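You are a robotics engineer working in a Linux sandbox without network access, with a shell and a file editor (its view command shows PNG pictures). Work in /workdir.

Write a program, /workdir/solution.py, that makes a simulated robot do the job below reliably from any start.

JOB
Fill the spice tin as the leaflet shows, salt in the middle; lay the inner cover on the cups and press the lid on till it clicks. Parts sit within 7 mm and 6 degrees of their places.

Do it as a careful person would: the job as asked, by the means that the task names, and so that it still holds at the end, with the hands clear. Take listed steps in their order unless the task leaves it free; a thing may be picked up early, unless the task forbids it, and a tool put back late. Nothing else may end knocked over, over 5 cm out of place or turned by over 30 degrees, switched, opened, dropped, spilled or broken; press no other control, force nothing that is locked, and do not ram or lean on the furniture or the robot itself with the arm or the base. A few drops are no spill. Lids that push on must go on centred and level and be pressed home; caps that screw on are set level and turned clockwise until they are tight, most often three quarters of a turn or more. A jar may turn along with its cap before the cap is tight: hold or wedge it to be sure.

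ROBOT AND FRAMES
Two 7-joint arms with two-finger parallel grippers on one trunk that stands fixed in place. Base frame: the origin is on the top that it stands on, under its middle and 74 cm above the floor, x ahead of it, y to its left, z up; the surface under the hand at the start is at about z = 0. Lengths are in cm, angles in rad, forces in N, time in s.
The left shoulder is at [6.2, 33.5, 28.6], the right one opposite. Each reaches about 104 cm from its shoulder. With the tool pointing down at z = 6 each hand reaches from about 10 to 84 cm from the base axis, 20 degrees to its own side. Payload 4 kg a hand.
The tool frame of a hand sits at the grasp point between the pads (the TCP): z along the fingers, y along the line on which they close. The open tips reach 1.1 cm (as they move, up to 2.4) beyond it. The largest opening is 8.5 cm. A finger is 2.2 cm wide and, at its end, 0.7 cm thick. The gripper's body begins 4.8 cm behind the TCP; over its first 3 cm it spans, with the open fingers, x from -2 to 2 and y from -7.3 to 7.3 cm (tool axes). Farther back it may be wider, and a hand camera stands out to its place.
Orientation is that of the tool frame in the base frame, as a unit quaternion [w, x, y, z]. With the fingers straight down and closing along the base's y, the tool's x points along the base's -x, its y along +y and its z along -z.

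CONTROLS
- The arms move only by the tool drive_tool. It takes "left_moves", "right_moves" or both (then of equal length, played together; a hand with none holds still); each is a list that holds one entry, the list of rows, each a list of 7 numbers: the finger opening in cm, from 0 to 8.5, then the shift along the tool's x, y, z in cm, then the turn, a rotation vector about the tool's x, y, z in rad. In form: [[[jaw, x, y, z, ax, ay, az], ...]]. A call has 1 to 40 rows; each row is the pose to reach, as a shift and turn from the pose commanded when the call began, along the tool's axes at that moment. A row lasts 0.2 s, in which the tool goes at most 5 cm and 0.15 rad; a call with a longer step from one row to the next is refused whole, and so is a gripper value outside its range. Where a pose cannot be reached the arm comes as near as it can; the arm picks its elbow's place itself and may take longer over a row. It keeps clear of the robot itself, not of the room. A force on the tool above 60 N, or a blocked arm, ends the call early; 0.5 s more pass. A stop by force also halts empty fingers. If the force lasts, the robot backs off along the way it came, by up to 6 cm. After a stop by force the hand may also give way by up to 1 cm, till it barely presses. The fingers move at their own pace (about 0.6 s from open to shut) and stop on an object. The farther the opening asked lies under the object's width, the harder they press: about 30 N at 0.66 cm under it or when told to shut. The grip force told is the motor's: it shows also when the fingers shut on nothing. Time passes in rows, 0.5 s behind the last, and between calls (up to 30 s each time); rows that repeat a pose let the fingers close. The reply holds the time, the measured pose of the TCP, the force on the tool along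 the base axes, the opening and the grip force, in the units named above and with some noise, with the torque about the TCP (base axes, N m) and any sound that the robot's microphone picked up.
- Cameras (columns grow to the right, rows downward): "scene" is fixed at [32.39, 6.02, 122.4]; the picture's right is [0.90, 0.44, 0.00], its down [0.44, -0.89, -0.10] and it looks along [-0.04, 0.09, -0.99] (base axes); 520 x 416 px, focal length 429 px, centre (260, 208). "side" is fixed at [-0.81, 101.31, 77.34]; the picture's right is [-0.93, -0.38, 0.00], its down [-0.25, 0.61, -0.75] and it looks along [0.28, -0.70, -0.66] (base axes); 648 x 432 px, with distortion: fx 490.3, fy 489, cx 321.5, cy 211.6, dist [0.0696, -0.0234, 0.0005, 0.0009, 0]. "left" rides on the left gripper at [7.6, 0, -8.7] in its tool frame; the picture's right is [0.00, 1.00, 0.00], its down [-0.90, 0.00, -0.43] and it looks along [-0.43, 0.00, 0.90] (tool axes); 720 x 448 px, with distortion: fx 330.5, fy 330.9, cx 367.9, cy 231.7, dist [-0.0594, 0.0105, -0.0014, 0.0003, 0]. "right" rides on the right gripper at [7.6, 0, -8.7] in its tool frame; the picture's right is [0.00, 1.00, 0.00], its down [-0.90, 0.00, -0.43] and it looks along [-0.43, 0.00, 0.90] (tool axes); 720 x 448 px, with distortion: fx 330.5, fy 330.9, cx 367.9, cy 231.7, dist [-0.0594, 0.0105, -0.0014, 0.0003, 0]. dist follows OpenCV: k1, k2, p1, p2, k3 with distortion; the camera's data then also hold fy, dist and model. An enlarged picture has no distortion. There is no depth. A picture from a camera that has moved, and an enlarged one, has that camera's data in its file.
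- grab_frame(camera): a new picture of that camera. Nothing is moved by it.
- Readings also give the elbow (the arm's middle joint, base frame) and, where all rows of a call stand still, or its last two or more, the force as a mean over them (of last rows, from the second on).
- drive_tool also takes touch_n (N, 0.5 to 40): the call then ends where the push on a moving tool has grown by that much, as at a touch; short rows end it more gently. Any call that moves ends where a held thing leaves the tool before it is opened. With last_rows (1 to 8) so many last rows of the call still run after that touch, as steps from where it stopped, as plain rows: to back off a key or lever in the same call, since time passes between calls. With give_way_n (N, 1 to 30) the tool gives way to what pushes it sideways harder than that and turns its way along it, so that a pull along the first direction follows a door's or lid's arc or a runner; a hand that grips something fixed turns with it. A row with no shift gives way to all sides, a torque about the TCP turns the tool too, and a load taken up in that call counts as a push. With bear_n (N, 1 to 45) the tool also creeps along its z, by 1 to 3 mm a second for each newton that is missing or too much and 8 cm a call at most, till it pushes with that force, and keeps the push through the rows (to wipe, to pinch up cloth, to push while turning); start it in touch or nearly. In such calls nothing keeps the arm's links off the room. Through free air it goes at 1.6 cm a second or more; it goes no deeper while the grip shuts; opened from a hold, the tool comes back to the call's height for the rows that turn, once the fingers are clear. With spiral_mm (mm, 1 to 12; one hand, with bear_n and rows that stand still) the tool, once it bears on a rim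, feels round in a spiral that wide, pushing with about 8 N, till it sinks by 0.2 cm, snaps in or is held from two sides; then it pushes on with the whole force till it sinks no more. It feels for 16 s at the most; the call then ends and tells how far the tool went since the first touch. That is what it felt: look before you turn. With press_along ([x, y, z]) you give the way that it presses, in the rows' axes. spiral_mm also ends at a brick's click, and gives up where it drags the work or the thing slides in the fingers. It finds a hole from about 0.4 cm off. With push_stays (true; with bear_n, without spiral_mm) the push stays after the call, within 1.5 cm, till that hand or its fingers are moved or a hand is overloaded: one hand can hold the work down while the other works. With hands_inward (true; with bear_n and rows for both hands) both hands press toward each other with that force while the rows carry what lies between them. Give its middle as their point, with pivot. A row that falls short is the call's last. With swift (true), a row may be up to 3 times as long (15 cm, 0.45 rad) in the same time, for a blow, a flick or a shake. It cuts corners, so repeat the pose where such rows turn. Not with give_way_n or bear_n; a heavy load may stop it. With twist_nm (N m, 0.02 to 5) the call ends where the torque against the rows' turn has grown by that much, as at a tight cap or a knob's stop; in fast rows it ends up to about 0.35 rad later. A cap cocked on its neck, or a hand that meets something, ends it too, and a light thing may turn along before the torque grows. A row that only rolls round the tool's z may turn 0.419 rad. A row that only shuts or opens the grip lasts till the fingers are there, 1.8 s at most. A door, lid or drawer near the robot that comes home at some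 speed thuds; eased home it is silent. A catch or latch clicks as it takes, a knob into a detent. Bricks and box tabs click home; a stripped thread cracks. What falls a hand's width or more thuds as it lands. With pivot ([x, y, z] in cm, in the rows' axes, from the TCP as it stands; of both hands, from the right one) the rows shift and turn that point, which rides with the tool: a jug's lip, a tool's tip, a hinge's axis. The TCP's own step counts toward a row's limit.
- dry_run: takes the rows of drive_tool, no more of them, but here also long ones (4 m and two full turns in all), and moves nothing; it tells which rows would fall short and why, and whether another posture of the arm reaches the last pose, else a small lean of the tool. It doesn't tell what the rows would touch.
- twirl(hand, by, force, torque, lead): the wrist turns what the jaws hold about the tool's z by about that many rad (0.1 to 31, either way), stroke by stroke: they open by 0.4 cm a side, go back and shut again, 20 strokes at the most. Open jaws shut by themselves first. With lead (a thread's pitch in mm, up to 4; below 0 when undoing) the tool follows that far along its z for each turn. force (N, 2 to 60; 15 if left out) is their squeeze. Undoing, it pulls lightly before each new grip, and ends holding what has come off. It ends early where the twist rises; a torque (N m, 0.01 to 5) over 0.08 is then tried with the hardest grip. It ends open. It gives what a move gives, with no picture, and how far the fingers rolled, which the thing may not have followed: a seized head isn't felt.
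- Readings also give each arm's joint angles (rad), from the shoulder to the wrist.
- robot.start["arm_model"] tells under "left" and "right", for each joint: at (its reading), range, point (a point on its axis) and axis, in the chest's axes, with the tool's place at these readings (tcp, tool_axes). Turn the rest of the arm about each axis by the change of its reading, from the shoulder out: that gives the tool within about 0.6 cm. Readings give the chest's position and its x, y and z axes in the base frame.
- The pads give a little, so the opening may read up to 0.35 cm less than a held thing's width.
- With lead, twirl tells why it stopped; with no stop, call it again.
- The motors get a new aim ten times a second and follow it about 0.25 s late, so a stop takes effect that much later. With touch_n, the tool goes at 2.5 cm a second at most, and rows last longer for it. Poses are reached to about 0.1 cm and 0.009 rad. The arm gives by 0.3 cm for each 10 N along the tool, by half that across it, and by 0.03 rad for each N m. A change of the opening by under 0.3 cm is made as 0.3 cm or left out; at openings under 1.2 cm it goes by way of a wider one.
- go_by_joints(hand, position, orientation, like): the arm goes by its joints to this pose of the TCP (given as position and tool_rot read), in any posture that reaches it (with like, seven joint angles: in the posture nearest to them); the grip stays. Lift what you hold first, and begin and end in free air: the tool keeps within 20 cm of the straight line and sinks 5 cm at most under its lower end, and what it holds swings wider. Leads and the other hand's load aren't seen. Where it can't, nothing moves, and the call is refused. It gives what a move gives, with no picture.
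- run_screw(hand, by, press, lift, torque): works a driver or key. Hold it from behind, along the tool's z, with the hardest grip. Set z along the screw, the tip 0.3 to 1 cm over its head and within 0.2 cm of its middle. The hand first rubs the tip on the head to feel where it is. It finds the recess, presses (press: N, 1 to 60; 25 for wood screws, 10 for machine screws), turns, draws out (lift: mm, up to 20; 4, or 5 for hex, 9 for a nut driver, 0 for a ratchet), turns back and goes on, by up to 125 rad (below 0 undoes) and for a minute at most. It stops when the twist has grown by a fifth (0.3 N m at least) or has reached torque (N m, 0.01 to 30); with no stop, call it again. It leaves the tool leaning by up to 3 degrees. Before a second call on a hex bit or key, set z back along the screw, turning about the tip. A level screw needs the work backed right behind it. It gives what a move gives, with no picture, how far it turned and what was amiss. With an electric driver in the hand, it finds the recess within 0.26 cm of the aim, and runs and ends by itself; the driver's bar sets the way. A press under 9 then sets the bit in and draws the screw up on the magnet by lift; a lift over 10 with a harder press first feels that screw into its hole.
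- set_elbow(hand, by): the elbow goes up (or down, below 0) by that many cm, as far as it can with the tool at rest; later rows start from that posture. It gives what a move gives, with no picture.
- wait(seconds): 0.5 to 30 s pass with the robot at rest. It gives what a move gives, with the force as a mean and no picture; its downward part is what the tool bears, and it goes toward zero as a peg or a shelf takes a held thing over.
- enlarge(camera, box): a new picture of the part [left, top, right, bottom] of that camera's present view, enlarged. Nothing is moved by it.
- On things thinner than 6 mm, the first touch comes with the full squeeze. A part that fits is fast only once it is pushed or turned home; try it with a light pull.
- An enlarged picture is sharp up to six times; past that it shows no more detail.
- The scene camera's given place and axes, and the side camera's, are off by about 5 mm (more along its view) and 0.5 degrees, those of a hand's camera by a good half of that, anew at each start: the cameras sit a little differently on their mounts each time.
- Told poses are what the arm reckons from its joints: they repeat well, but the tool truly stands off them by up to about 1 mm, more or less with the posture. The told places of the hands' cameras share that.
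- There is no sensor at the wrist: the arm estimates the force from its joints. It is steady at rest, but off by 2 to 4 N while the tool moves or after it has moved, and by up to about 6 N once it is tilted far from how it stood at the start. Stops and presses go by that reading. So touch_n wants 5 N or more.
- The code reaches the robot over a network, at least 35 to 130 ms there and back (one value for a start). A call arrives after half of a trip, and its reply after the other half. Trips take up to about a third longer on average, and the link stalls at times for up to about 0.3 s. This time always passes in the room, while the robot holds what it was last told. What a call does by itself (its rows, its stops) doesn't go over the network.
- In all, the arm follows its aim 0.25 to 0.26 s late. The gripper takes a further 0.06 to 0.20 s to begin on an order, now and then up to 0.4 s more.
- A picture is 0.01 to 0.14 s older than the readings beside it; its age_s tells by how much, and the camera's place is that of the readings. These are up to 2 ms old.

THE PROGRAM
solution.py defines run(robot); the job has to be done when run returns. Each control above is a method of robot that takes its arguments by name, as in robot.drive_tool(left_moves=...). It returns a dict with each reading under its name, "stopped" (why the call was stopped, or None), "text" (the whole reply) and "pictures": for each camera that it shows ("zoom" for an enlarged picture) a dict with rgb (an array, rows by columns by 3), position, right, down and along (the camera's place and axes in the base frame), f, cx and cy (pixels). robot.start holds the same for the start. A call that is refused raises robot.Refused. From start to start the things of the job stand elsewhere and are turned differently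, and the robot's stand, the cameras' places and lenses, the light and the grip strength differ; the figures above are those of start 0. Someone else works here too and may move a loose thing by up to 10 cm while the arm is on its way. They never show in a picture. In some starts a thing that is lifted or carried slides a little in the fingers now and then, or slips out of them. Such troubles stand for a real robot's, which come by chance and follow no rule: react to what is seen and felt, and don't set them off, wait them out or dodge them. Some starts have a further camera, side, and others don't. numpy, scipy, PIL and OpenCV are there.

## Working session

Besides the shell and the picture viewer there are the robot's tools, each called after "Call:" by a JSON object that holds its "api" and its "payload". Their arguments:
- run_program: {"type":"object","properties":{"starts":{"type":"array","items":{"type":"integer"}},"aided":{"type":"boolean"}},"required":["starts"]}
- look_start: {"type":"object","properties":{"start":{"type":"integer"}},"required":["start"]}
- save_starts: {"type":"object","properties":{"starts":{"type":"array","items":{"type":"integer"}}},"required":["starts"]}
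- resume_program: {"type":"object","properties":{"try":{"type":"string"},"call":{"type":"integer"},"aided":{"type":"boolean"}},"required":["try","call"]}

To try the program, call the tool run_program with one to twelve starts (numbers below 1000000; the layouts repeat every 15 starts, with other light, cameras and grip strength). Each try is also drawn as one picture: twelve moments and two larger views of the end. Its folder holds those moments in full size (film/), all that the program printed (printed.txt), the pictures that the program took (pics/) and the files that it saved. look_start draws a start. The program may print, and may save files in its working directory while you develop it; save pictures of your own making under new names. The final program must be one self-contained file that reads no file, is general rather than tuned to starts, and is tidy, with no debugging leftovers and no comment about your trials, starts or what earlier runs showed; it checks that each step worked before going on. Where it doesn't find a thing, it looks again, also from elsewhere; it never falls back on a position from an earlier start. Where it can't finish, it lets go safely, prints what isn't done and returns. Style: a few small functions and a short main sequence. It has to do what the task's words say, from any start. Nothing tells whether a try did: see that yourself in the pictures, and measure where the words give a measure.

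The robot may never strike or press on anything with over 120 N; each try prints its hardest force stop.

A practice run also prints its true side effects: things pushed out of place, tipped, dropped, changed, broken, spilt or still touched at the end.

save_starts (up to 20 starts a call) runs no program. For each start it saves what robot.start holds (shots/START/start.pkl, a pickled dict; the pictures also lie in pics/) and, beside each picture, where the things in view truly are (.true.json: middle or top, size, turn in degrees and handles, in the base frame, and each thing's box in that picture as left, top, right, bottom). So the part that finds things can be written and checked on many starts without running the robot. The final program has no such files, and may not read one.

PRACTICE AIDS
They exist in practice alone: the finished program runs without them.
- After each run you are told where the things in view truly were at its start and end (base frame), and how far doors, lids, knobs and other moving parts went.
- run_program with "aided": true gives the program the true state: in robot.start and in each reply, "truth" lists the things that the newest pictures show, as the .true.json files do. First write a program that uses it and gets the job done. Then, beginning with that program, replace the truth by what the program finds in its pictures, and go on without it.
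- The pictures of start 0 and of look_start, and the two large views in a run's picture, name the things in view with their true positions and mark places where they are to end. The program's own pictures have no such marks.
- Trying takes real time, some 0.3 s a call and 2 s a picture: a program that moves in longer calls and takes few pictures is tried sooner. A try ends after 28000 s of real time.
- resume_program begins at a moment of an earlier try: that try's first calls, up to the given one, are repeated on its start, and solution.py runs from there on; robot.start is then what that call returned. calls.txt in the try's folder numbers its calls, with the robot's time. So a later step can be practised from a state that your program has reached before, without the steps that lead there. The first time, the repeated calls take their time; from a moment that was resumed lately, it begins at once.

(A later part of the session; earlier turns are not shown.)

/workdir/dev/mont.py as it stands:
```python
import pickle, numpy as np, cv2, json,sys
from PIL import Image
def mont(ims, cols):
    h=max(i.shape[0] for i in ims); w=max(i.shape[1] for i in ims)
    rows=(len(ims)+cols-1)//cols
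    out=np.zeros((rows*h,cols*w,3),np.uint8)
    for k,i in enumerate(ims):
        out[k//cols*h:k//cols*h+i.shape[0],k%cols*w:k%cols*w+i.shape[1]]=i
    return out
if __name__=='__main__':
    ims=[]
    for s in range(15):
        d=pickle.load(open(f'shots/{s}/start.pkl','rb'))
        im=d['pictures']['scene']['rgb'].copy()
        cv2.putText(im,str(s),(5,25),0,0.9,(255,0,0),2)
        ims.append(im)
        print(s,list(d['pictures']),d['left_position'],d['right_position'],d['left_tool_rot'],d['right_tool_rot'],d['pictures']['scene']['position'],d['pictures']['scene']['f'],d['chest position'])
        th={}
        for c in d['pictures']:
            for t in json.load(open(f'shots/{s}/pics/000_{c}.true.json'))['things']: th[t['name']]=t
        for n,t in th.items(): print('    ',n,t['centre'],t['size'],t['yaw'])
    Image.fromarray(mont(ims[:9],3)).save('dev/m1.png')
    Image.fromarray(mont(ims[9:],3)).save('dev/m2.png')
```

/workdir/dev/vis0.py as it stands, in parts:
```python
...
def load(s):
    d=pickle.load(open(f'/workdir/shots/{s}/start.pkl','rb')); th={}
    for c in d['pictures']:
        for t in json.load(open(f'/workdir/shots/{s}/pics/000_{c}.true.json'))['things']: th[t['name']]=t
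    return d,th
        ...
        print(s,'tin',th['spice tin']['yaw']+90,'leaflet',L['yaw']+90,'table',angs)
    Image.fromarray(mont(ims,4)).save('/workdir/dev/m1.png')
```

```bash
cd /workdir; d=$(ls -d runs/* | tail -1); ls $d; cut -c1-260 $d/printed.txt | head -150
```

```text
calls.txt
film
film.png
log.pkl
pics
printed.txt
solution.py
    4.4 left [-4.41 59.01 23.95  1.95  0.  ] w 8.53 gf 0.0 F [ 0.4 -0.1 -1.5] q [ 0.1 -0.9  1.1  2.1  0.8  1.6 -1.2]  
    8.4 right [ 35.34 -14.74  29.51   1.57  -0.  ] w 8.53 gf 0.0 F [-0.6  0.2 -0.1] q [ 0.8  0.1  0.3  1.8 -0.   1.2  1.1]  
   12.2 right [ 33.94 -33.01  23.92  -0.     0.  ] w 8.53 gf 0.1 F [-1.3 -0.5 -1. ] q [ 0.5  0.   0.5  2.1 -0.   1.   0. ]  
grip coriander left [36.1  3.3  5.3  5.5  0. ]  1.3
   16.5 left [23.64 40.31 19.69  0.39  0.  ] w 7.53 gf 0.0 F [ 0.3  0.7 -0.1] q [ 1.2 -0.6  1.1  2.4  0.6  1.1 -0.9]  
   21.9 left [36.04  3.34 14.4  -0.79 -0.  ] w 7.53 gf 0.1 F [-1.9  0.  -0.3] q [ 1.   0.5  0.4  1.8 -0.2  0.9  0.2]  
   see over coriander [36.1, 3.3, 2.3] tilt 0 tin [27.7 20.7  0. ]
   23.7 left [36.1   3.32  8.83 -0.78  0.  ] w 7.53 gf 0.0 F [-1.3  0.  -1.2] q [ 1.   0.6  0.4  1.9 -0.3  0.7  0.3]  
   see near coriander [36.1, 3.3, 2.3] tilt 0 tin [27.7 20.7  0. ]
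   25.5 left [36.14  3.27  5.35 -0.78  0.  ] w 7.53 gf 0.0 F [-1.2  0.4  0.3] q [ 1.   0.6  0.3  1.9 -0.3  0.6  0.3]  
   27.6 left [36.13  3.26  5.36 -0.78 -0.  ] w 5.67 gf 29.3 F [-1.2  0.1  0.9] q [ 1.   0.6  0.3  1.9 -0.3  0.6  0.3]  
   see gripped coriander [36.1, 3.3, 2.3] tilt 0 tin [27.7 20.7  0. ]
   29.8 left [36.03  3.33 14.51 -0.78 -0.  ] w 5.67 gf 29.1 F [-0.5 -0.7 -2.9] q [ 1.   0.5  0.4  1.8 -0.2  0.9  0.2]  
   see lifted coriander [36.0, 3.3, 11.4] tilt 0 tin [27.7 20.7  0. ]
   34.2 left [30.99 25.74 14.48  0.99 -0.  ] w 5.67 gf 29.7 F [ 1.1 -3.1 -2.1] q [ 1.1  0.2  1.   2.3 -0.3  0.7 -0.9]  
   see overtin coriander [31.0, 25.6, 11.4] tilt 0 tin [27.7 20.7  0. ]
   36.1 left [30.97 25.82 10.82  0.99  0.  ] w 5.67 gf 29.2 F [-1.9 -0.5 -0.2] q [ 1.   0.3  0.9  2.4 -0.5  0.6 -0.7]  
   see entering coriander [31.0, 25.7, 7.7] tilt 0 tin [27.7 20.7  0. ]
   37.1 left [30.92 25.87 10.83  1.    0.  ] w 5.67 gf 29.3 F [-0.3 -1.4 -0.9] q [ 1.   0.3  0.9  2.4 -0.5  0.6 -0.7]  
   40.3 left [ 3.100e+01  2.593e+01  7.050e+00  9.900e-01 -1.000e-02] w 5.67 gf 29.4 F [ 0.   0.6 -0.3] q [ 0.8  0.4  0.7  2.4 -0.7  0.4 -0.5]  
   41.6 left [ 3.100e+01  2.592e+01  7.060e+00  9.900e-01 -1.000e-02] w 6.21 gf 0.0 F [0.1 0.7 0.3] q [ 0.8  0.4  0.7  2.4 -0.7  0.4 -0.5]  
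   see released coriander [31.1, 25.8, 2.7] tilt 0 tin [27.7 20.8  0. ]
   43.7 left [30.99 25.9  14.52  0.99 -0.  ] w 6.21 gf 0.1 F [ 0.4  0.7 -4.1] q [ 1.1  0.2  1.   2.3 -0.3  0.7 -0.9]  
   see left coriander [31.1, 25.8, 2.7] tilt 0 tin [27.7 20.8  0. ]
PLACED coriander [ 0.13 -0.03] 0.4 0
grip chilli left [32.8  36.4   5.3   0.52  0.  ]  1.0
   46.1 left [32.78 36.36 14.54  0.53  0.  ] w 7.53 gf 0.2 F [ 0.3 -0.5 -3. ] q [ 0.6  0.2  0.9  2.3 -0.3  0.7 -0.1]  
   see over chilli [32.8, 36.4, 2.3] tilt 0 tin [27.7 20.8  0. ]
   47.9 left [32.82 36.42  8.75  0.53  0.  ] w 7.53 gf 0.0 F [0.1 0.3 0.5] q [ 0.4  0.4  0.7  2.4 -0.5  0.5  0.2]  
   see near chilli [32.8, 36.4, 2.3] tilt 0 tin [27.7 20.8  0. ]
   49.7 left [32.84 36.41  5.34  0.52 -0.  ] w 7.53 gf 0.0 F [-0.7  0.1  0.9] q [ 0.3  0.5  0.6  2.4 -0.7  0.4  0.4]  
   51.3 left [32.84 36.41  5.35  0.52 -0.  ] w 5.67 gf 24.2 F [-1.5  0.8  0.5] q [ 0.3  0.5  0.6  2.4 -0.7  0.4  0.4]  
   see gripped chilli [32.8, 36.4, 2.3] tilt 0 tin [27.7 20.8  0. ]
   53.5 left [32.8  36.45 14.45  0.52 -0.  ] w 5.67 gf 24.5 F [ 0.3 -0.3 -2.3] q [ 0.6  0.2  0.9  2.3 -0.3  0.7 -0. ]  
   see lifted chilli [32.8, 36.4, 11.4] tilt 0 tin [27.7 20.8  0. ]
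   56.2 left [ 3.367e+01  2.043e+01  1.461e+01 -5.000e-02  1.000e-02] w 5.67 gf 23.6 F [-0.9  1.6 -1.7] q [ 1.   0.3  0.7  2.2 -0.3  0.7 -0.1]  
   see overtin chilli [33.6, 20.4, 11.5] tilt 1 tin [27.7 20.8  0. ]
   58.0 left [33.78 20.53 10.7  -0.05 -0.  ] w 5.67 gf 23.9 F [ 0.   1.1 -0.2] q [ 0.9  0.4  0.6  2.3 -0.4  0.6  0. ]  
   see entering chilli [33.7, 20.5, 7.6] tilt 0 tin [27.7 20.8  0. ]
   59.1 left [33.79 20.54 10.84 -0.05 -0.  ] w 5.67 gf 24.3 F [-0.3  1.3 -0.2] q [ 0.9  0.4  0.6  2.3 -0.4  0.6  0. ]  
   62.2 left [33.78 20.52  7.09 -0.06 -0.  ] w 5.67 gf 24.0 F [-0.1  0.7  0.2] q [ 0.8  0.5  0.5  2.3 -0.5  0.5  0.2]  
   63.8 left [33.77 20.53  7.09 -0.06 -0.  ] w 6.21 gf 0.1 F [-0.1  0.6  0.8] q [ 0.8  0.5  0.5  2.3 -0.5  0.5  0.2]  
   see released chilli [33.8, 20.5, 2.7] tilt 0 tin [27.8 20.8  0. ]
   65.8 left [33.79 20.47 14.55 -0.06 -0.  ] w 6.21 gf 0.1 F [-0.5 -0.7 -2.5] q [ 1.   0.3  0.7  2.2 -0.2  0.7 -0.1]  
   see left chilli [33.8, 20.5, 2.7] tilt 0 tin [27.8 20.8  0. ]
PLACED chilli [0.01 0.01] 0.4 0
grip turmeric left [22.4   4.3   5.3   4.97  0.  ]  1.1
   69.5 left [22.43  4.25 14.53 -1.31  0.  ] w 7.53 gf 0.1 F [-0.9  2.  -1.8] q [ 1.3  0.3  0.3  2.1 -0.1  0.7  0.4]  
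   see over turmeric [22.4, 4.3, 2.3] tilt 0 tin [27.8 20.8  0. ]
   71.4 left [ 2.242e+01  4.370e+00  8.830e+00 -1.310e+00 -1.000e-02] w 7.53 gf 0.1 F [-1.2 -0.8  0.1] q [ 1.2  0.4  0.2  2.2 -0.2  0.5  0.5]  
   see near turmeric [22.4, 4.3, 2.3] tilt 0 tin [27.8 20.8  0. ]
   73.2 left [22.41  4.26  5.3  -1.31  0.  ] w 7.53 gf 0.2 F [-0.1 -0.6  0.6] q [ 1.2  0.5  0.2  2.2 -0.2  0.4  0.5]  
   74.8 left [22.41  4.26  5.31 -1.31  0.  ] w 5.67 gf 23.8 F [-0.2  0.4 -0.1] q [ 1.2  0.5  0.2  2.2 -0.2  0.4  0.5]  
   see gripped turmeric [22.4, 4.3, 2.3] tilt 0 tin [27.8 20.8  0. ]
   77.0 left [22.41  4.31 14.49 -1.31  0.  ] w 5.67 gf 24.1 F [ 0.   0.4 -3.8] q [ 1.3  0.3  0.3  2.1 -0.1  0.7  0.4]  
   see lifted turmeric [22.4, 4.4, 11.5] tilt 0 tin [27.8 20.8  0. ]
   79.4 left [30.56 15.43 14.52 -1.1   0.  ] w 5.67 gf 23.9 F [-0.4  0.9 -1. ] q [ 1.   0.2  0.4  2.2 -0.1  0.7  0.6]  
   see overtin turmeric [30.5, 15.5, 11.5] tilt 1 tin [27.8 20.8  0. ]
   81.2 left [ 3.055e+01  1.545e+01  1.078e+01 -1.100e+00 -1.000e-02] w 5.67 gf 23.6 F [-1.  -0.1 -1. ] q [ 0.9  0.3  0.4  2.3 -0.2  0.6  0.7]  
   see entering turmeric [30.6, 15.5, 7.7] tilt 0 tin [27.8 20.8  0. ]
   82.3 left [30.48 15.31 10.85 -1.1   0.  ] w 5.67 gf 23.6 F [ 1.4  1.7 -2.4] q [ 0.9  0.3  0.4  2.3 -0.2  0.6  0.7]  
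   85.4 left [30.45 15.43  7.09 -1.1   0.  ] w 5.67 gf 23.9 F [ 0.6 -1.6 -0.4] q [ 0.9  0.4  0.3  2.3 -0.3  0.4  0.8]  
   87.0 left [30.47 15.4   7.1  -1.1   0.  ] w 6.21 gf 0.1 F [ 0.6 -1.2  0.2] q [ 0.9  0.4  0.3  2.3 -0.3  0.4  0.8]  
   see released turmeric [30.5, 15.5, 2.7] tilt 0 tin [27.8 20.7  0. ]
   89.0 left [30.47 15.38 14.5  -1.1   0.  ] w 6.21 gf 0.1 F [ 0.   1.1 -2.2] q [ 1.   0.2  0.4  2.2 -0.2  0.7  0.7]  
   see left turmeric [30.5, 15.5, 2.7] tilt 0 tin [27.8 20.7  0. ]
PLACED turmeric [-0.02  0.15] 0.4 0
   92.9 left [21.26 44.78 19.35  0.43 -0.  ] w 6.21 gf 0.0 F [ 0.4 -1.1 -2.6] q [ 0.4 -0.2  0.9  2.4  0.2  0.9 -0.1]  
   96.5 left [-4.31 59.05 24.06  1.95 -0.  ] w 6.21 gf 0.1 F [ 1.7 -1.  -1.2] q [-0.2 -0.4  1.4  2.1  0.4  1.1 -0.5]  
grip cumin right [17.5  -4.3   5.3   1.31  0.  ]  1.0
  100.4 right [17.57 -4.22 14.56  1.3   0.  ] w 7.53 gf 0.2 F [ 0.  -2.2 -2. ] q [ 1.2  0.3  0.   2.2 -0.   0.7  0.1]  
   see over cumin [17.5, -4.3, 2.3] tilt 0 tin [27.8 20.7  0. ]
  102.2 right [17.46 -4.3   8.89  1.31 -0.  ] w 7.53 gf 0.1 F [-0.1 -0.8 -1.3] q [ 1.2  0.4  0.   2.3 -0.   0.5  0.2]  
   see near cumin [17.5, -4.3, 2.3] tilt 0 tin [27.8 20.7  0. ]
  104.1 right [17.55 -4.3   5.27  1.31 -0.  ] w 7.53 gf 0.0 F [-0.1 -1.2  0.7] q [ 1.2  0.5  0.   2.3 -0.   0.4  0.1]  
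  105.7 right [17.56 -4.29  5.29  1.31 -0.  ] w 5.59 gf 29.9 F [ 0.5 -1.2  0.5] q [ 1.2  0.5  0.   2.3 -0.   0.4  0.1]  
   see gripped cumin [17.6, -4.3, 2.3] tilt 0 tin [27.8 20.7  0. ]
  108.7 right [17.47 -4.35 14.33  1.31 -0.  ] w 5.59 gf 28.8 F [-0.9 -2.7 -1. ] q [ 1.2  0.3  0.   2.2 -0.   0.7  0.1]  
   see lifted cumin [17.5, -4.4, 11.3] tilt 0 tin [27.8 20.7  0. ]
  112.5 right [24.55 15.72 14.6   1.    0.  ] w 5.59 gf 29.3 F [ 0.2 -1.6 -2.4] q [ 1.3  0.6  0.1  1.5 -0.1  1.  -0.2]  
   see overtin cumin [24.6, 15.7, 11.6] tilt 1 tin [27.8 20.7  0. ]
  114.4 right [24.46 15.7  10.78  0.99 -0.  ] w 5.59 gf 29.6 F [ 1.   0.8 -0.5] q [ 1.3  0.7  0.1  1.5 -0.1  0.9 -0.2]  
   see entering cumin [24.5, 15.7, 7.7] tilt 0 tin [27.8 20.7  0. ]
  115.4 right [24.47 15.65 10.8   1.    0.  ] w 5.59 gf 29.6 F [ 1.1  0.6 -0.3] q [ 1.3  0.7  0.1  1.5 -0.1  0.9 -0.2]  
  118.6 right [24.48 15.66  7.11  0.99  0.  ] w 5.59 gf 29.4 F [-0.2 -0.8  1.6] q [ 1.3  0.8  0.1  1.6 -0.1  0.8 -0.1]  
  119.9 right [24.48 15.66  7.09  0.99  0.  ] w 6.24 gf 0.2 F [-0.4 -1.   2. ] q [ 1.3  0.8  0.1  1.6 -0.1  0.8 -0.1]  
   see released cumin [24.5, 15.6, 2.7] tilt 0 tin [27.7 20.7  0. ]
  122.0 right [24.43 15.63 14.53  0.99  0.  ] w 6.24 gf 0.1 F [-0.4 -0.9 -1.8] q [ 1.3  0.6  0.1  1.5 -0.1  1.  -0.2]  
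   see left cumin [24.5, 15.6, 2.7] tilt 0 tin [27.7 20.7  0. ]
PLACED cumin [ 0.07 -0.07] 0.4 0
grip fennel right [23.8  35.02  5.27  1.57 -0.2 ] staged 14.5
  124.8 right [23.69 35.12 14.42  1.57 -0.2 ] w 7.53 gf 0.1 F [-1.1 -2.4  0.4] q [ 1.3  1.  -0.1  0.9 -0.   1.1  0.3]  
   see over fennel [23.8, 35.3, 2.3] tilt 0 tin [27.7 20.7  0. ]
  126.7 right [23.92 34.91  8.73  1.57 -0.2 ] w 7.53 gf 0.1 F [-0.9 -1.8 -1. ] q [ 1.3  1.  -0.1  1.   0.   1.   0.3]  
   see near fennel [23.8, 35.3, 2.3] tilt 0 tin [27.7 20.7  0. ]
  128.5 right [23.82 35.06  5.34  1.57 -0.2 ] w 7.53 gf 0.1 F [-0.1 -2.5 -1.1] q [ 1.3  1.  -0.   1.  -0.   0.9  0.3]  
  130.1 right [23.81 35.07  5.36  1.57 -0.2 ] w 5.64 gf 29.7 F [-0.1 -2.7 -1.1] q [ 1.3  1.  -0.   1.  -0.   0.9  0.3]  
   see gripped fennel [23.8, 35.3, 2.3] tilt 0 tin [27.7 20.7  0. ]
  132.3 right [23.77 34.98 14.48  1.57 -0.2 ] w 5.64 gf 29.5 F [ 0.3 -0.5 -0.7] q [ 1.3  0.9 -0.   0.9 -0.   1.1  0.3]  
   see lifted fennel [23.8, 35.2, 11.4] tilt 0 tin [27.7 20.7  0. ]
stage at [19.  32.5] 2.6604911241063127 3.1216543462315656
  135.0 right [19.1  32.29 14.45  2.09 -0.2 ] w 5.64 gf 29.4 F [-0.2 -1.4 -0.7] q [ 1.2  0.9 -0.2  1.   0.   1.1  0.7]  
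   see overspot fennel [19.0, 32.5, 11.3] tilt 0 tin [27.7 20.7  0. ]
  137.3 right [19.15 32.28  6.28  2.09 -0.2 ] w 5.64 gf 29.7 F [-0.4 -2.1  0.3] q [ 1.2  1.  -0.2  1.1  0.1  0.9  0.7]  
  140.0 right [19.17 32.31  5.36  2.1  -0.21] w 5.64 gf 29.1 F [-0.1 -1.2  2.5] q [ 1.2  1.  -0.2  1.1  0.1  0.9  0.8] ["stopped in row 11 (right hand): the force on the tool changed by as much as was asked; the commanded pose now lies on the row's line, as fa
  141.3 right [19.17 32.32  5.35  2.1  -0.2 ] w 7.48 gf 0.0 F [ 0.1 -1.   1. ] q [ 1.2  1.  -0.2  1.1  0.1  0.9  0.8]  
   see released fennel [19.1, 32.5, 2.3] tilt 0 tin [27.7 20.7  0. ]
  143.6 right [19.11 32.25 14.5   2.1  -0.2 ] w 7.48 gf 0.0 F [-1.4 -2.8 -0.4] q [ 1.2  0.9 -0.2  1.   0.1  1.1  0.7]  
   see left fennel [19.1, 32.5, 2.3] tilt 0 tin [27.7 20.7  0. ]
grip fennel right [19.1  32.5   5.3   5.76  0.  ]  3.1
  147.5 right [29.   35.26 14.63  0.79 -0.1 ] w 7.48 gf 0.2 F [-0.7 -1.9 -0.1] q [ 1.3  1.1  0.1  0.5 -0.   1.4 -0.5]  
  150.9 right [19.08 32.43 14.39 -0.53 -0.  ] w 7.48 gf 0.1 F [ 0.3 -1.2  0.3] q [ 1.5  1.   0.3  0.7 -0.2  1.4 -1.8]  
   see over fennel [19.1, 32.5, 2.3] tilt 0 tin [27.7 20.7  0. ]
  152.7 right [19.07 32.52  8.73 -0.52  0.  ] w 7.48 gf 0.0 F [-1.  -1.1 -0.4] q [ 1.5  1.1  0.3  0.8 -0.2  1.3 -1.8]  
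   see near fennel [19.1, 32.5, 2.3] tilt 0 tin [27.7 20.7  0. ]
  154.6 right [19.13 32.49  5.29 -0.52 -0.  ] w 7.48 gf 0.0 F [-0.6 -0.6 -0.3] q [ 1.5  1.1  0.3  0.9 -0.2  1.2 -1.8]  
  156.1 right [19.13 32.5   5.4  -0.52 -0.  ] w 5.67 gf 25.0 F [-0.7 -0.5 -0.6] q [ 1.5  1.1  0.3  0.9 -0.2  1.2 -1.8]  
   see gripped fennel [19.1, 32.5, 2.3] tilt 0 tin [27.7 20.7  0. ]
  158.5 right [19.14 32.53 14.47 -0.53  0.  ] w 5.67 gf 23.5 F [ 0.9 -1.8 -4. ] q [ 1.4  1.   0.3  0.7 -0.2  1.4 -1.8]  
   see lifted fennel [19.2, 32.5, 11.3] tilt 0 tin [27.7 20.7  0. ]
  161.1 right [21.7  20.96 14.48 -0.06 -0.  ] w 5.64 gf 29.5 F [ 0.5 -0.7 -0.7] q [ 1.4  0.7  0.2  1.3 -0.1  1.1 -1.2]  
   see overtin fennel [21.7, 21.0, 11.3] tilt 0 tin [27.7 20.7  0. ]
  162.9 right [21.69 20.94 10.78 -0.05 -0.  ] w 5.64 gf 29.3 F [ 1.4 -2.3 -0.9] q [ 1.4  0.8  0.2  1.4 -0.1  1.  -1.2]  
   see entering fennel [21.7, 20.9, 7.5] tilt 0 tin [27.7 20.7  0. ]
  164.1 right [21.68 21.11 10.78 -0.06  0.  ] w 5.64 gf 29.6 F [ 1.4 -1.  -1.9] q [ 1.4  0.8  0.2  1.4 -0.2  1.  -1.2]  
  167.3 right [21.73 21.11  7.14 -0.05  0.  ] w 5.64 gf 29.4 F [-1.4 -1.1 -0.7] q [ 1.4  0.8  0.2  1.4 -0.2  0.9 -1.2]  
  168.6 right [21.72 21.1   7.13 -0.05  0.  ] w 6.24 gf 0.1 F [-1.4 -1.1 -0.1] q [ 1.4  0.8  0.2  1.4 -0.2  0.9 -1.2]  
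   see released fennel [21.7, 21.1, 2.7] tilt 0 tin [27.7 20.7  0. ]
  170.7 right [21.74 21.09 14.51 -0.05  0.  ] w 6.24 gf 0.1 F [-1.  -1.9 -1.5] q [ 1.4  0.7  0.2  1.3 -0.1  1.1 -1.2]  
   see left fennel [21.7, 21.1, 2.7] tilt 0 tin [27.7 20.7  0. ]
PLACED fennel [-0.01  0.09] 0.4 0
  175.7 right [ 33.9 -33.1  24.    0.   -0. ] w 6.24 gf 0.0 F [-0.1 -0.3 -0.8] q [ 0.5  0.   0.5  2.1 -0.   1.   0. ]  
grip mustard left [41.1  41.5   5.3   0.26  0.  ] staged 11.1
  180.6 left [41.11 41.53 14.49  0.26 -0.  ] w 7.53 gf 0.0 F [-1.1  1.  -1.5] q [ 0.4  0.4  0.8  2.  -0.4  0.8  0.4]  
   see over mustard [41.1, 41.5, 2.3] tilt 0 tin [27.7 20.7  0. ]
  182.4 left [41.07 41.5   8.73  0.26  0.  ] w 7.53 gf 0.0 F [ 0.3 -0.4  0. ] q [ 0.3  0.5  0.7  2.1 -0.5  0.7  0.5]  
   see near mustard [41.1, 41.5, 2.3] tilt 0 tin [27.7 20.7  0. ]
  184.3 left [41.1  41.5   5.32  0.26  0.  ] w 7.53 gf 0.1 F [-0.6  0.4  1. ] q [ 0.2  0.6  0.6  2.1 -0.7  0.6  0.6]  
  186.3 left [41.11 41.49  5.35  0.26  0.  ] w 5.59 gf 29.1 F [-0.4  1.6  0.8] q [ 0.2  0.6  0.6  2.1 -0.7  0.6  0.6]  
   see gripped mustard [41.1, 41.4, 2.3] tilt 0 tin [27.7 20.7  0. ]
  188.6 left [41.07 41.44 14.5   0.26 -0.  ] w 5.59 gf 29.3 F [-0.8  0.5 -5.3] q [ 0.4  0.4  0.8  2.1 -0.4  0.8  0.4]  
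   see lifted mustard [41.0, 41.4, 11.4] tilt 0 tin [27.7 20.7  0. ]
stage at [37.   5.5] 5.819371481620781 19.76240338606685
  192.4 left [37.1   5.54 14.4  -0.79 -0.  ] w 5.59 gf 29.1 F [ 0.   1.2 -1.3] q [ 1.   0.5  0.4  1.9 -0.3  0.9  0.3]  
   see overspot mustard [37.1, 5.5, 11.3] tilt 0 tin [27.7 20.7  0. ]
  194.7 left [ 3.702e+01  5.570e+00  6.310e+00 -7.800e-01  1.000e-02] w 5.59 gf 29.3 F [-0.7  1.4  0.7] q [ 1.   0.6  0.4  2.  -0.4  0.6  0.4]  
  197.2 left [36.99  5.47  5.36 -0.78  0.  ] w 5.59 gf 29.3 F [-0.7  1.   0.6] q [ 1.   0.6  0.4  2.  -0.4  0.6  0.4] ["stopped in row 10 (left hand): the force on the tool changed by as much as was asked; the commanded pose now lies on the row's line, as far 
  198.5 left [36.98  5.47  5.36 -0.78  0.  ] w 7.53 gf 0.0 F [-0.5  0.8  0. ] q [ 1.   0.6  0.4  2.  -0.4  0.6  0.4]  
   see released mustard [36.9, 5.5, 2.3] tilt 0 tin [27.7 20.7  0. ]
  200.8 left [36.98  5.52 14.52 -0.78  0.  ] w 7.53 gf 0.1 F [-0.5  0.2 -1.8] q [ 1.   0.5  0.4  1.9 -0.3  0.9  0.3]  
```

View /workdir/runs/007_start0/film.png

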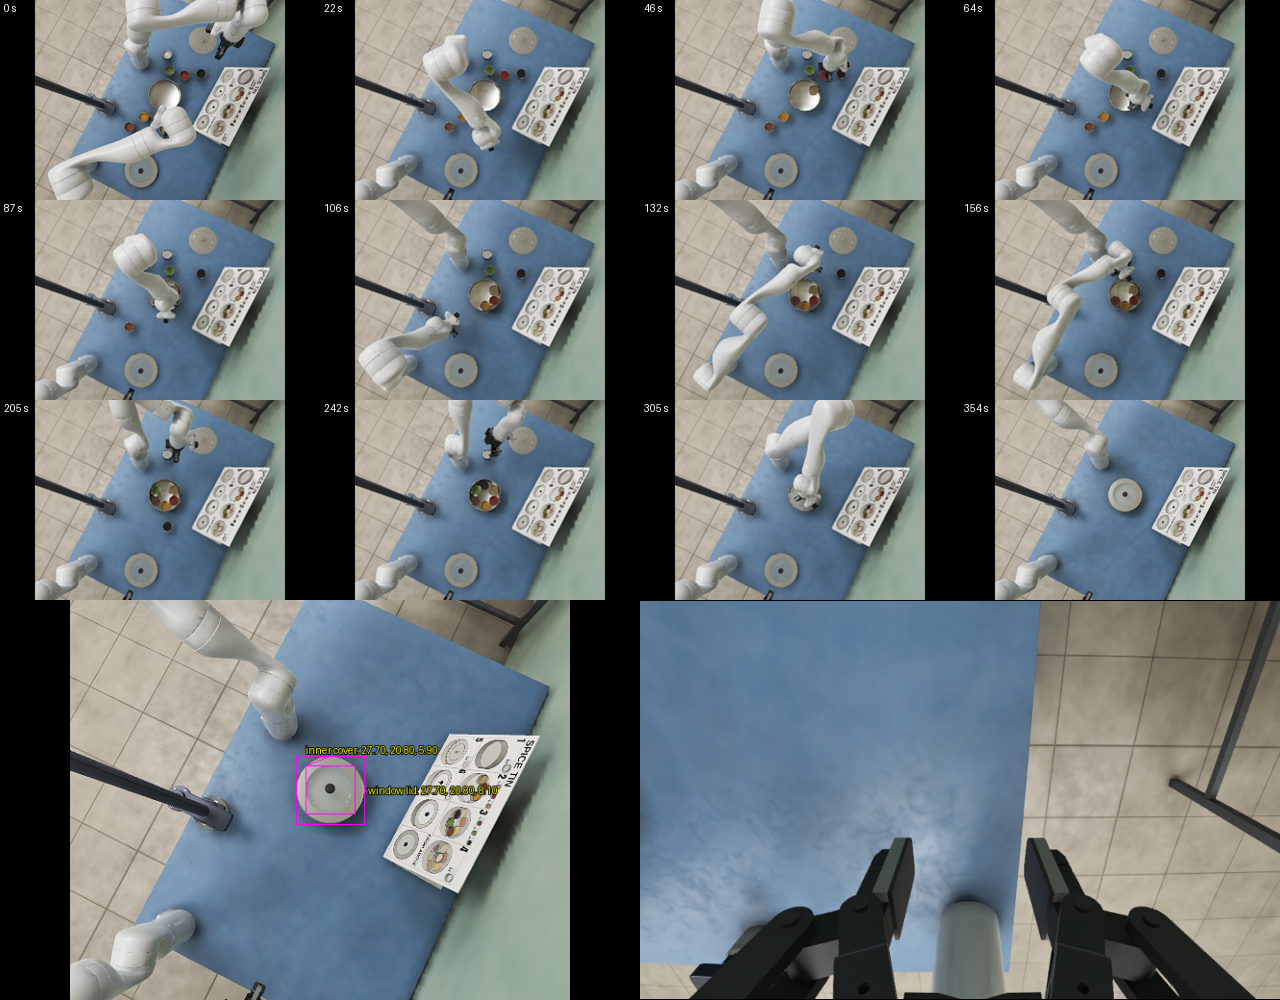

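```bash
cd /workdir; d=runs/007_start0; cut -c1-200 $d/printed.txt | sed -n 150,290p | grep -v "   see [ognl]"; cat > dev/lg.py <<'E'
import sys,re; sys.path.insert(0,'/workdir/dev')
from mont import *
# lg.py run regex cols scale
log=pickle.load(open(sys.argv[1]+'/log.pkl','rb')); sc=float(sys.argv[4]); ims=[]
for k,e in enumerate(log):
    if re.search(sys.argv[2],e['label']):
        i=cv2.resize(e['pic']['rgb'],None,fx=sc,fy=sc,interpolation=cv2.INTER_AREA); cv2.putText(i,f"{k} {e['label']}",(4,16),0,0.55,(255,0,0),2); ims.append(i)
Image.fromarray(mont(ims,int(sys.argv[3]))).save('/workdir/dev/m1.png')
E
python3 dev/lg.py $d 'salt|cover|lid' 5 0.55
```

```text
  200.8 left [36.98  5.52 14.52 -0.78  0.  ] w 7.53 gf 0.1 F [-0.5  0.2 -1.8] q [ 1.   0.5  0.4  1.9 -0.3  0.9  0.3]  
  204.7 left [23.3  41.57 19.6   0.43 -0.  ] w 7.53 gf 0.0 F [ 1.5 -2.6 -0.8] q [ 0.6 -0.2  0.9  2.4  0.2  0.9 -0.3]  
  208.2 left [-4.39 58.9  24.1   1.95 -0.  ] w 7.53 gf 0.1 F [ 0.9 -1.3 -1.4] q [-0.2 -0.5  1.3  2.1  0.5  1.2 -0.7]  
grip mustard right [36.9   5.5   5.3   1.05  0.  ]  1.6
  212.2 right [36.93  5.54 14.46  1.05  0.  ] w 7.56 gf 0.0 F [-0.6 -2.4 -0.6] q [ 0.9  0.6  0.1  1.6 -0.   1.   0.2]  
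  214.0 right [36.91  5.42  8.76  1.05  0.  ] w 7.56 gf 0.0 F [-0.8 -1.5  0.6] q [ 0.9  0.7  0.1  1.6 -0.   0.8  0.2]  
  215.9 right [36.92  5.5   5.39  1.05 -0.  ] w 7.56 gf 0.1 F [-1.3  0.1 -1.1] q [ 0.9  0.7  0.   1.7 -0.1  0.7  0.2]  
  217.9 right [36.94  5.53  5.35  1.05  0.  ] w 5.67 gf 29.6 F [-0.5  0.  -0.3] q [ 0.9  0.7  0.   1.7 -0.   0.7  0.2]  
  220.2 right [36.87  5.49 14.53  1.05  0.  ] w 5.67 gf 29.6 F [ 0.4 -0.2 -2.6] q [ 0.9  0.6  0.   1.6 -0.   1.   0.2]  
  223.4 right [ 2.506e+01  2.611e+01  1.450e+01  2.040e+00 -1.000e-02] w 5.67 gf 28.9 F [ 0.9 -1.6 -1. ] q [ 1.2  0.9 -0.2  1.   0.1  1.2  0.7]  
  225.2 right [25.03 26.1  10.84  2.04  0.  ] w 5.67 gf 29.2 F [ 0.  -3.  -1.6] q [ 1.2  0.9 -0.2  1.1  0.2  1.2  0.7]  
   see entering mustard [25.1, 26.0, 7.7] tilt 0 tin [27.7 20.7  0. ]
  226.3 right [24.92 26.13 10.86  2.04  0.  ] w 5.67 gf 29.4 F [ 0.5 -3.9 -1.2] q [ 1.2  0.9 -0.2  1.1  0.2  1.2  0.7]  
  229.5 right [24.86 26.09  7.11  2.04  0.  ] w 5.67 gf 29.7 F [-1.1  0.4 -0.8] q [ 1.2  1.  -0.2  1.1  0.2  1.1  0.7]  
  230.8 right [24.86 26.09  7.11  2.03 -0.  ] w 6.21 gf 0.0 F [-1.  -0.2 -0.6] q [ 1.2  1.  -0.2  1.1  0.2  1.1  0.7]  
   see released mustard [24.9, 26.0, 2.7] tilt 0 tin [27.7 20.7  0. ]
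  232.9 right [24.89 26.18 14.53  2.04 -0.  ] w 6.21 gf 0.0 F [-1.5 -2.5  0.2] q [ 1.2  0.9 -0.2  1.   0.1  1.3  0.7]  
PLACED mustard [-0.08 -0.05] 0.4 0
  238.1 right [ 34.14 -33.09  23.88  -0.     0.  ] w 6.21 gf 0.1 F [-0.2 -0.9 -1.8] q [ 0.4  0.   0.4  2.1 -0.   1.   0. ]  
grip salt left [18.54 43.74  5.22  0.79  0.35] staged 15.1
  241.9 left [18.51 43.76 14.42  0.78  0.35] w 7.53 gf 0.0 F [-2.4  0.5 -0.1] q [ 1.4 -0.5  1.9  2.3  0.4  1.  -0.6]  
  243.7 left [18.54 43.68  8.81  0.78  0.35] w 7.53 gf 0.1 F [-0.5  0.7 -0.2] q [ 1.6 -0.6  2.1  2.4  0.6  0.9 -0.8]  
  245.6 left [18.55 43.76  5.15  0.79  0.35] w 7.53 gf 0.1 F [-0.7  0.2 -0.3] q [ 1.7 -0.7  2.2  2.4  0.8  0.7 -0.9]  
  247.2 left [18.55 43.77  5.16  0.79  0.35] w 5.67 gf 29.4 F [-0.7  0.3 -0.1] q [ 1.7 -0.7  2.2  2.4  0.8  0.7 -0.9]  
  249.4 left [18.57 43.79 14.48  0.79  0.35] w 5.67 gf 28.8 F [-1.1 -0.2 -3.3] q [ 1.4 -0.5  1.9  2.3  0.4  1.  -0.7]  
stage at [31.  44.5] 6.192641580084365 3.276537578930025
  252.0 left [31.37 44.71 14.5   0.53  0.35] w 5.67 gf 29.4 F [-2.9 -0.9 -2.5] q [ 1.9 -0.7  2.   2.   0.5  1.2 -0.7]  
  254.3 left [31.39 44.73  6.22  0.52  0.35] w 5.67 gf 28.6 F [-0.3  0.2  0.1] q [ 2.  -0.9  2.2  2.1  0.7  1.  -0.8]  
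  256.9 left [31.36 44.79  5.13  0.52  0.35] w 5.67 gf 29.7 F [-0.2  0.   0.9] q [ 2.  -0.9  2.2  2.1  0.7  1.  -0.8] ["stopped in row 10 (left hand): the force on the tool changed by as much as was a
  258.3 left [31.36 44.79  5.13  0.52  0.35] w 7.48 gf 0.0 F [-0.3 -0.1  0.4] q [ 2.  -0.9  2.2  2.1  0.7  1.  -0.8]  
   see released salt [31.0, 44.6, 2.3] tilt 0 tin [27.7 20.7  0. ]
  260.5 left [31.39 44.76 14.5   0.52  0.35] w 7.48 gf 0.1 F [ 0.8  1.2 -3.3] q [ 1.9 -0.7  2.   2.   0.5  1.2 -0.7]  
grip salt left [31.   44.6   5.3   0.52  0.  ]  0.9
  262.8 left [30.98 44.66 14.49  0.53  0.  ] w 7.48 gf 0.0 F [-0.4 -0.3 -1.1] q [ 1.7 -0.4  1.8  2.3  0.6  0.8 -0.8]  
  264.7 left [30.99 44.56  8.8   0.53  0.  ] w 7.48 gf 0.0 F [0.7 0.4 0. ] q [ 1.9 -0.6  2.1  2.4  0.9  0.6 -1. ]  
  266.5 left [31.   44.55  5.32  0.53  0.  ] w 7.48 gf 0.1 F [ 0.  -0.2  0.1] q [ 2.  -0.6  2.3  2.4  1.   0.5 -1.1]  
  267.9 left [31.03 44.56  5.34  0.53  0.  ] w 5.67 gf 24.7 F [0.2 0.1 0.2] q [ 2.  -0.6  2.3  2.4  1.   0.5 -1.1]  
  270.1 left [31.03 44.65 14.49  0.53  0.  ] w 5.67 gf 24.1 F [ 0.   0.3 -2.1] q [ 1.6 -0.4  1.8  2.3  0.6  0.8 -0.7]  
  273.6 left [27.52 20.65 14.38 -0.53  0.  ] w 5.67 gf 24.0 F [-0.8  1.7 -1.4] q [ 2.5 -0.4  1.7  2.4  0.6  0.8 -0.7]  
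  275.4 left [27.85 20.68 10.76 -0.52  0.  ] w 5.67 gf 23.6 F [-0.5  0.2 -0.2] q [ 2.7 -0.5  1.9  2.4  0.8  0.7 -0.8]  
   see entering salt [27.8, 20.7, 7.7] tilt 0 tin [27.7 20.7  0. ]
  276.5 left [27.7  20.76 10.87 -0.53  0.  ] w 5.67 gf 23.8 F [-0.5  0.6 -0.5] q [ 2.7 -0.5  1.9  2.4  0.8  0.7 -0.8]  
  279.6 left [27.77 20.62  7.06 -0.52 -0.  ] w 5.67 gf 23.8 F [-0.5 -0.5 -1. ] q [ 2.9 -0.6  2.2  2.5  1.   0.6 -1. ]  
  281.0 left [27.77 20.61  7.06 -0.52 -0.  ] w 6.21 gf 0.0 F [-0.5 -0.5 -0.4] q [ 2.9 -0.6  2.2  2.5  1.   0.6 -1. ]  
   see released salt [27.7, 20.7, 2.7] tilt 0 tin [27.7 20.7  0. ]
  283.0 left [27.82 20.6  14.5  -0.52 -0.  ] w 6.21 gf 0.1 F [ 0.5 -0.1 -3.4] q [ 2.5 -0.4  1.7  2.4  0.6  0.8 -0.7]  
PLACED salt [0. 0.] 0.4 0
grip cover left [33.6  62.    2.8   0.79  0.  ]  1.2
  287.3 left [33.54 62.   14.66  0.79 -0.  ] w 5.0 gf 0.2 F [-1.1 -0.5 -0.3] q [ 1.6 -0.6  2.1  1.9  0.7  1.  -0.6]  
  289.3 left [33.6  61.99  6.37  0.78 -0.  ] w 5.0 gf 0.1 F [-0.1 -1.6  0.2] q [ 1.7 -0.8  2.2  2.   0.9  0.8 -0.8]  
  291.1 left [33.59 61.97  2.79  0.78 -0.  ] w 5.0 gf 0.0 F [-1.5 -0.3 -1. ] q [ 1.7 -0.8  2.3  2.   1.   0.7 -0.8]  
  292.7 left [33.58 61.99  2.8   0.78 -0.  ] w 1.84 gf 30.0 F [-0.7 -1.3 -1.5] q [ 1.7 -0.8  2.3  2.   1.   0.7 -0.8]  
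  295.1 left [33.71 62.09 14.55  0.78  0.  ] w 1.84 gf 29.8 F [ 0.6 -0.2 -3.3] q [ 1.6 -0.6  2.1  1.9  0.7  1.  -0.6]  
  299.6 left [ 2.787e+01  2.059e+01  1.435e+01 -5.200e-01  1.000e-02] w 1.84 gf 30.1 F [-1.5  1.2 -3.4] q [ 2.5 -0.4  1.7  2.4  0.6  0.8 -0.7]  
  301.5 left [ 2.773e+01  2.073e+01  1.099e+01 -5.200e-01 -1.000e-02] w 1.84 gf 29.8 F [ 0.2 -0.8 -0.5] q [ 2.7 -0.5  1.9  2.4  0.8  0.7 -0.8]  
   see entering cover [27.7, 20.8, 9.1] tilt 0 tin [27.7 20.7  0. ]
  305.1 left [27.76 20.69  7.71 -0.52 -0.  ] w 1.84 gf 29.3 F [-0.6  1.1  1.7] q [ 2.8 -0.5  2.1  2.5  1.   0.6 -1. ] ["stopped in row 15 (left hand): the force on the tool changed by as much as was a
   see touch cover [27.7, 20.7, 5.9] tilt 0 tin [27.7 20.7  0. ]
  306.5 left [27.76 20.68  7.7  -0.52  0.  ] w 5.0 gf 0.0 F [-0.8  1.2  0.6] q [ 2.8 -0.6  2.1  2.5  1.   0.6 -1. ]  
   see released cover [27.7, 20.7, 5.9] tilt 0 tin [27.7 20.7  0. ]
  308.6 left [27.79 20.66 14.53 -0.52 -0.  ] w 5.0 gf 0.0 F [-0.7  1.8 -2. ] q [ 2.5 -0.4  1.7  2.4  0.6  0.8 -0.7]  
  314.0 left [-4.31 59.09 24.1   1.95  0.  ] w 5.0 gf 0.1 F [ 1.9  0.6 -2.6] q [ 0.  -0.8  1.2  2.1  0.7  1.4 -1. ]  
grip lid right [ 34.3  -23.3    4.4    0.26   0.  ]  1.0
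  316.3 right [ 34.28 -23.29  14.5    0.26   0.  ] w 5.0 gf 0.1 F [-0.5 -2.8 -1.8] q [ 0.5  0.2  0.2  2.2 -0.1  0.7  0. ]  
  318.1 right [ 34.3  -23.28   7.91   0.26  -0.  ] w 5.0 gf 0.1 F [-1.1 -1.7  1.1] q [ 0.5  0.4  0.2  2.3 -0.2  0.4  0.1]  
  319.9 right [ 34.33 -23.34   4.38   0.26  -0.  ] w 5.0 gf 0.2 F [-0.7 -1.7 -0.1] q [ 0.4  0.5  0.1  2.3 -0.2  0.3  0.1]  
  321.5 right [ 34.34 -23.33   4.37   0.26   0.  ] w 2.75 gf 29.7 F [0.5 0.9 0.7] q [ 0.4  0.5  0.1  2.3 -0.2  0.3  0.1]  
  323.9 right [ 34.27 -23.32  14.52   0.26   0.  ] w 2.75 gf 29.9 F [-1.  -1.5 -2.6] q [ 0.5  0.2  0.2  2.2 -0.1  0.7  0. ]  
  328.7 right [ 2.755e+01  2.069e+01  1.457e+01  1.310e+00 -1.000e-02] w 2.75 gf 29.9 F [ 0.7 -1.2 -2.7] q [ 1.1  0.8 -0.1  1.2  0.1  1.1  0.1]  
  330.3 right [27.7  20.64 12.65  1.31  0.  ] w 2.75 gf 30.1 F [-1.1  0.4 -2.1] q [ 1.1  0.8 -0.1  1.3  0.1  1.1  0.1]  
   see entering lid [27.7, 20.7, 10.2] tilt 0 tin [27.7 20.7  0. ]
  333.2 right [27.68 20.74 10.74  1.3  -0.  ] w 2.75 gf 29.1 F [-1.1 -0.5  0.8] q [ 1.1  0.8 -0.1  1.3  0.1  1.1  0.1] ["stopped in row 11 (right hand): the force on the tool changed by as much as was
   see touch lid [27.7, 20.7, 8.3] tilt 0 tin [27.7 20.7  0. ]
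  335.1 right [27.68 20.76 10.72  1.3  -0.  ] w 2.75 gf 29.8 F [-1.3 -1.4  3.8] q [ 1.1  0.8 -0.1  1.3  0.1  1.1  0.1]  
   see press lid [27.7, 20.7, 8.2] tilt 0 tin [27.7 20.7  0. ]
  337.0 right [27.7  20.77 10.72  1.3  -0.  ] w 2.75 gf 29.6 F [-1.9 -2.5  6.9] q [ 1.1  0.8 -0.1  1.3  0.1  1.1  0.1]  
   see press lid [27.7, 20.8, 8.2] tilt 0 tin [27.7 20.7  0. ]
  338.8 right [27.69 20.78 10.71  1.3  -0.  ] w 2.75 gf 29.6 F [-1.4 -3.3 11.6] q [ 1.1  0.8 -0.1  1.3  0.1  1.   0.1]  
   see press lid [27.7, 20.8, 8.2] tilt 0 tin [27.7 20.7  0. ]
  340.6 right [27.71 20.81 10.71  1.31 -0.  ] w 2.75 gf 29.9 F [-2.5 -4.4 14.3] q [ 1.1  0.8 -0.1  1.3  0.1  1.   0.1]  
   see press lid [27.7, 20.8, 8.2] tilt 0 tin [27.7 20.7  0. ]
  342.5 right [27.69 20.76 10.59  1.31 -0.  ] w 2.75 gf 30.1 F [-2.6 -5.5 18. ] q [ 1.1  0.8 -0.1  1.3  0.1  1.   0.1] ['heard: snap'] 
   see press lid [27.7, 20.7, 8.1] tilt 0 tin [27.7 20.7  0. ]
  344.3 right [27.69 20.77 10.59  1.31 -0.  ] w 2.75 gf 29.2 F [-3.2 -6.8 21.3] q [ 1.1  0.8 -0.1  1.3  0.1  1.   0.1]  
   see press lid [27.7, 20.8, 8.1] tilt 0 tin [27.7 20.8  0. ]
  346.6 right [27.69 20.77 10.59  1.31 -0.  ] w 5.05 gf 0.1 F [-1.3  0.   0.3] q [ 1.1  0.8 -0.1  1.3  0.1  1.   0.1]  
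   see released lid [27.7, 20.8, 8.1] tilt 0 tin [27.7 20.8  0. ]
  348.2 right [27.67 20.77 13.16  1.31  0.  ] w 5.05 gf 0.0 F [ 0.  -0.8 -0.4] q [ 1.1  0.8 -0.1  1.2  0.1  1.1  0.1]  
  349.4 right [27.67 20.75 14.51  1.31  0.  ] w 5.05 gf 0.0 F [-0.8 -1.2  0.1] q [ 1.1  0.8 -0.1  1.2  0.1  1.1  0.1]  
  354.0 right [ 3.376e+01 -3.305e+01  2.403e+01 -1.000e-02 -0.000e+00] w 5.05 gf 0.1 F [-1.   0.4 -0.1] q [ 0.3  0.   0.3  2.1 -0.   1.   0. ]  
```

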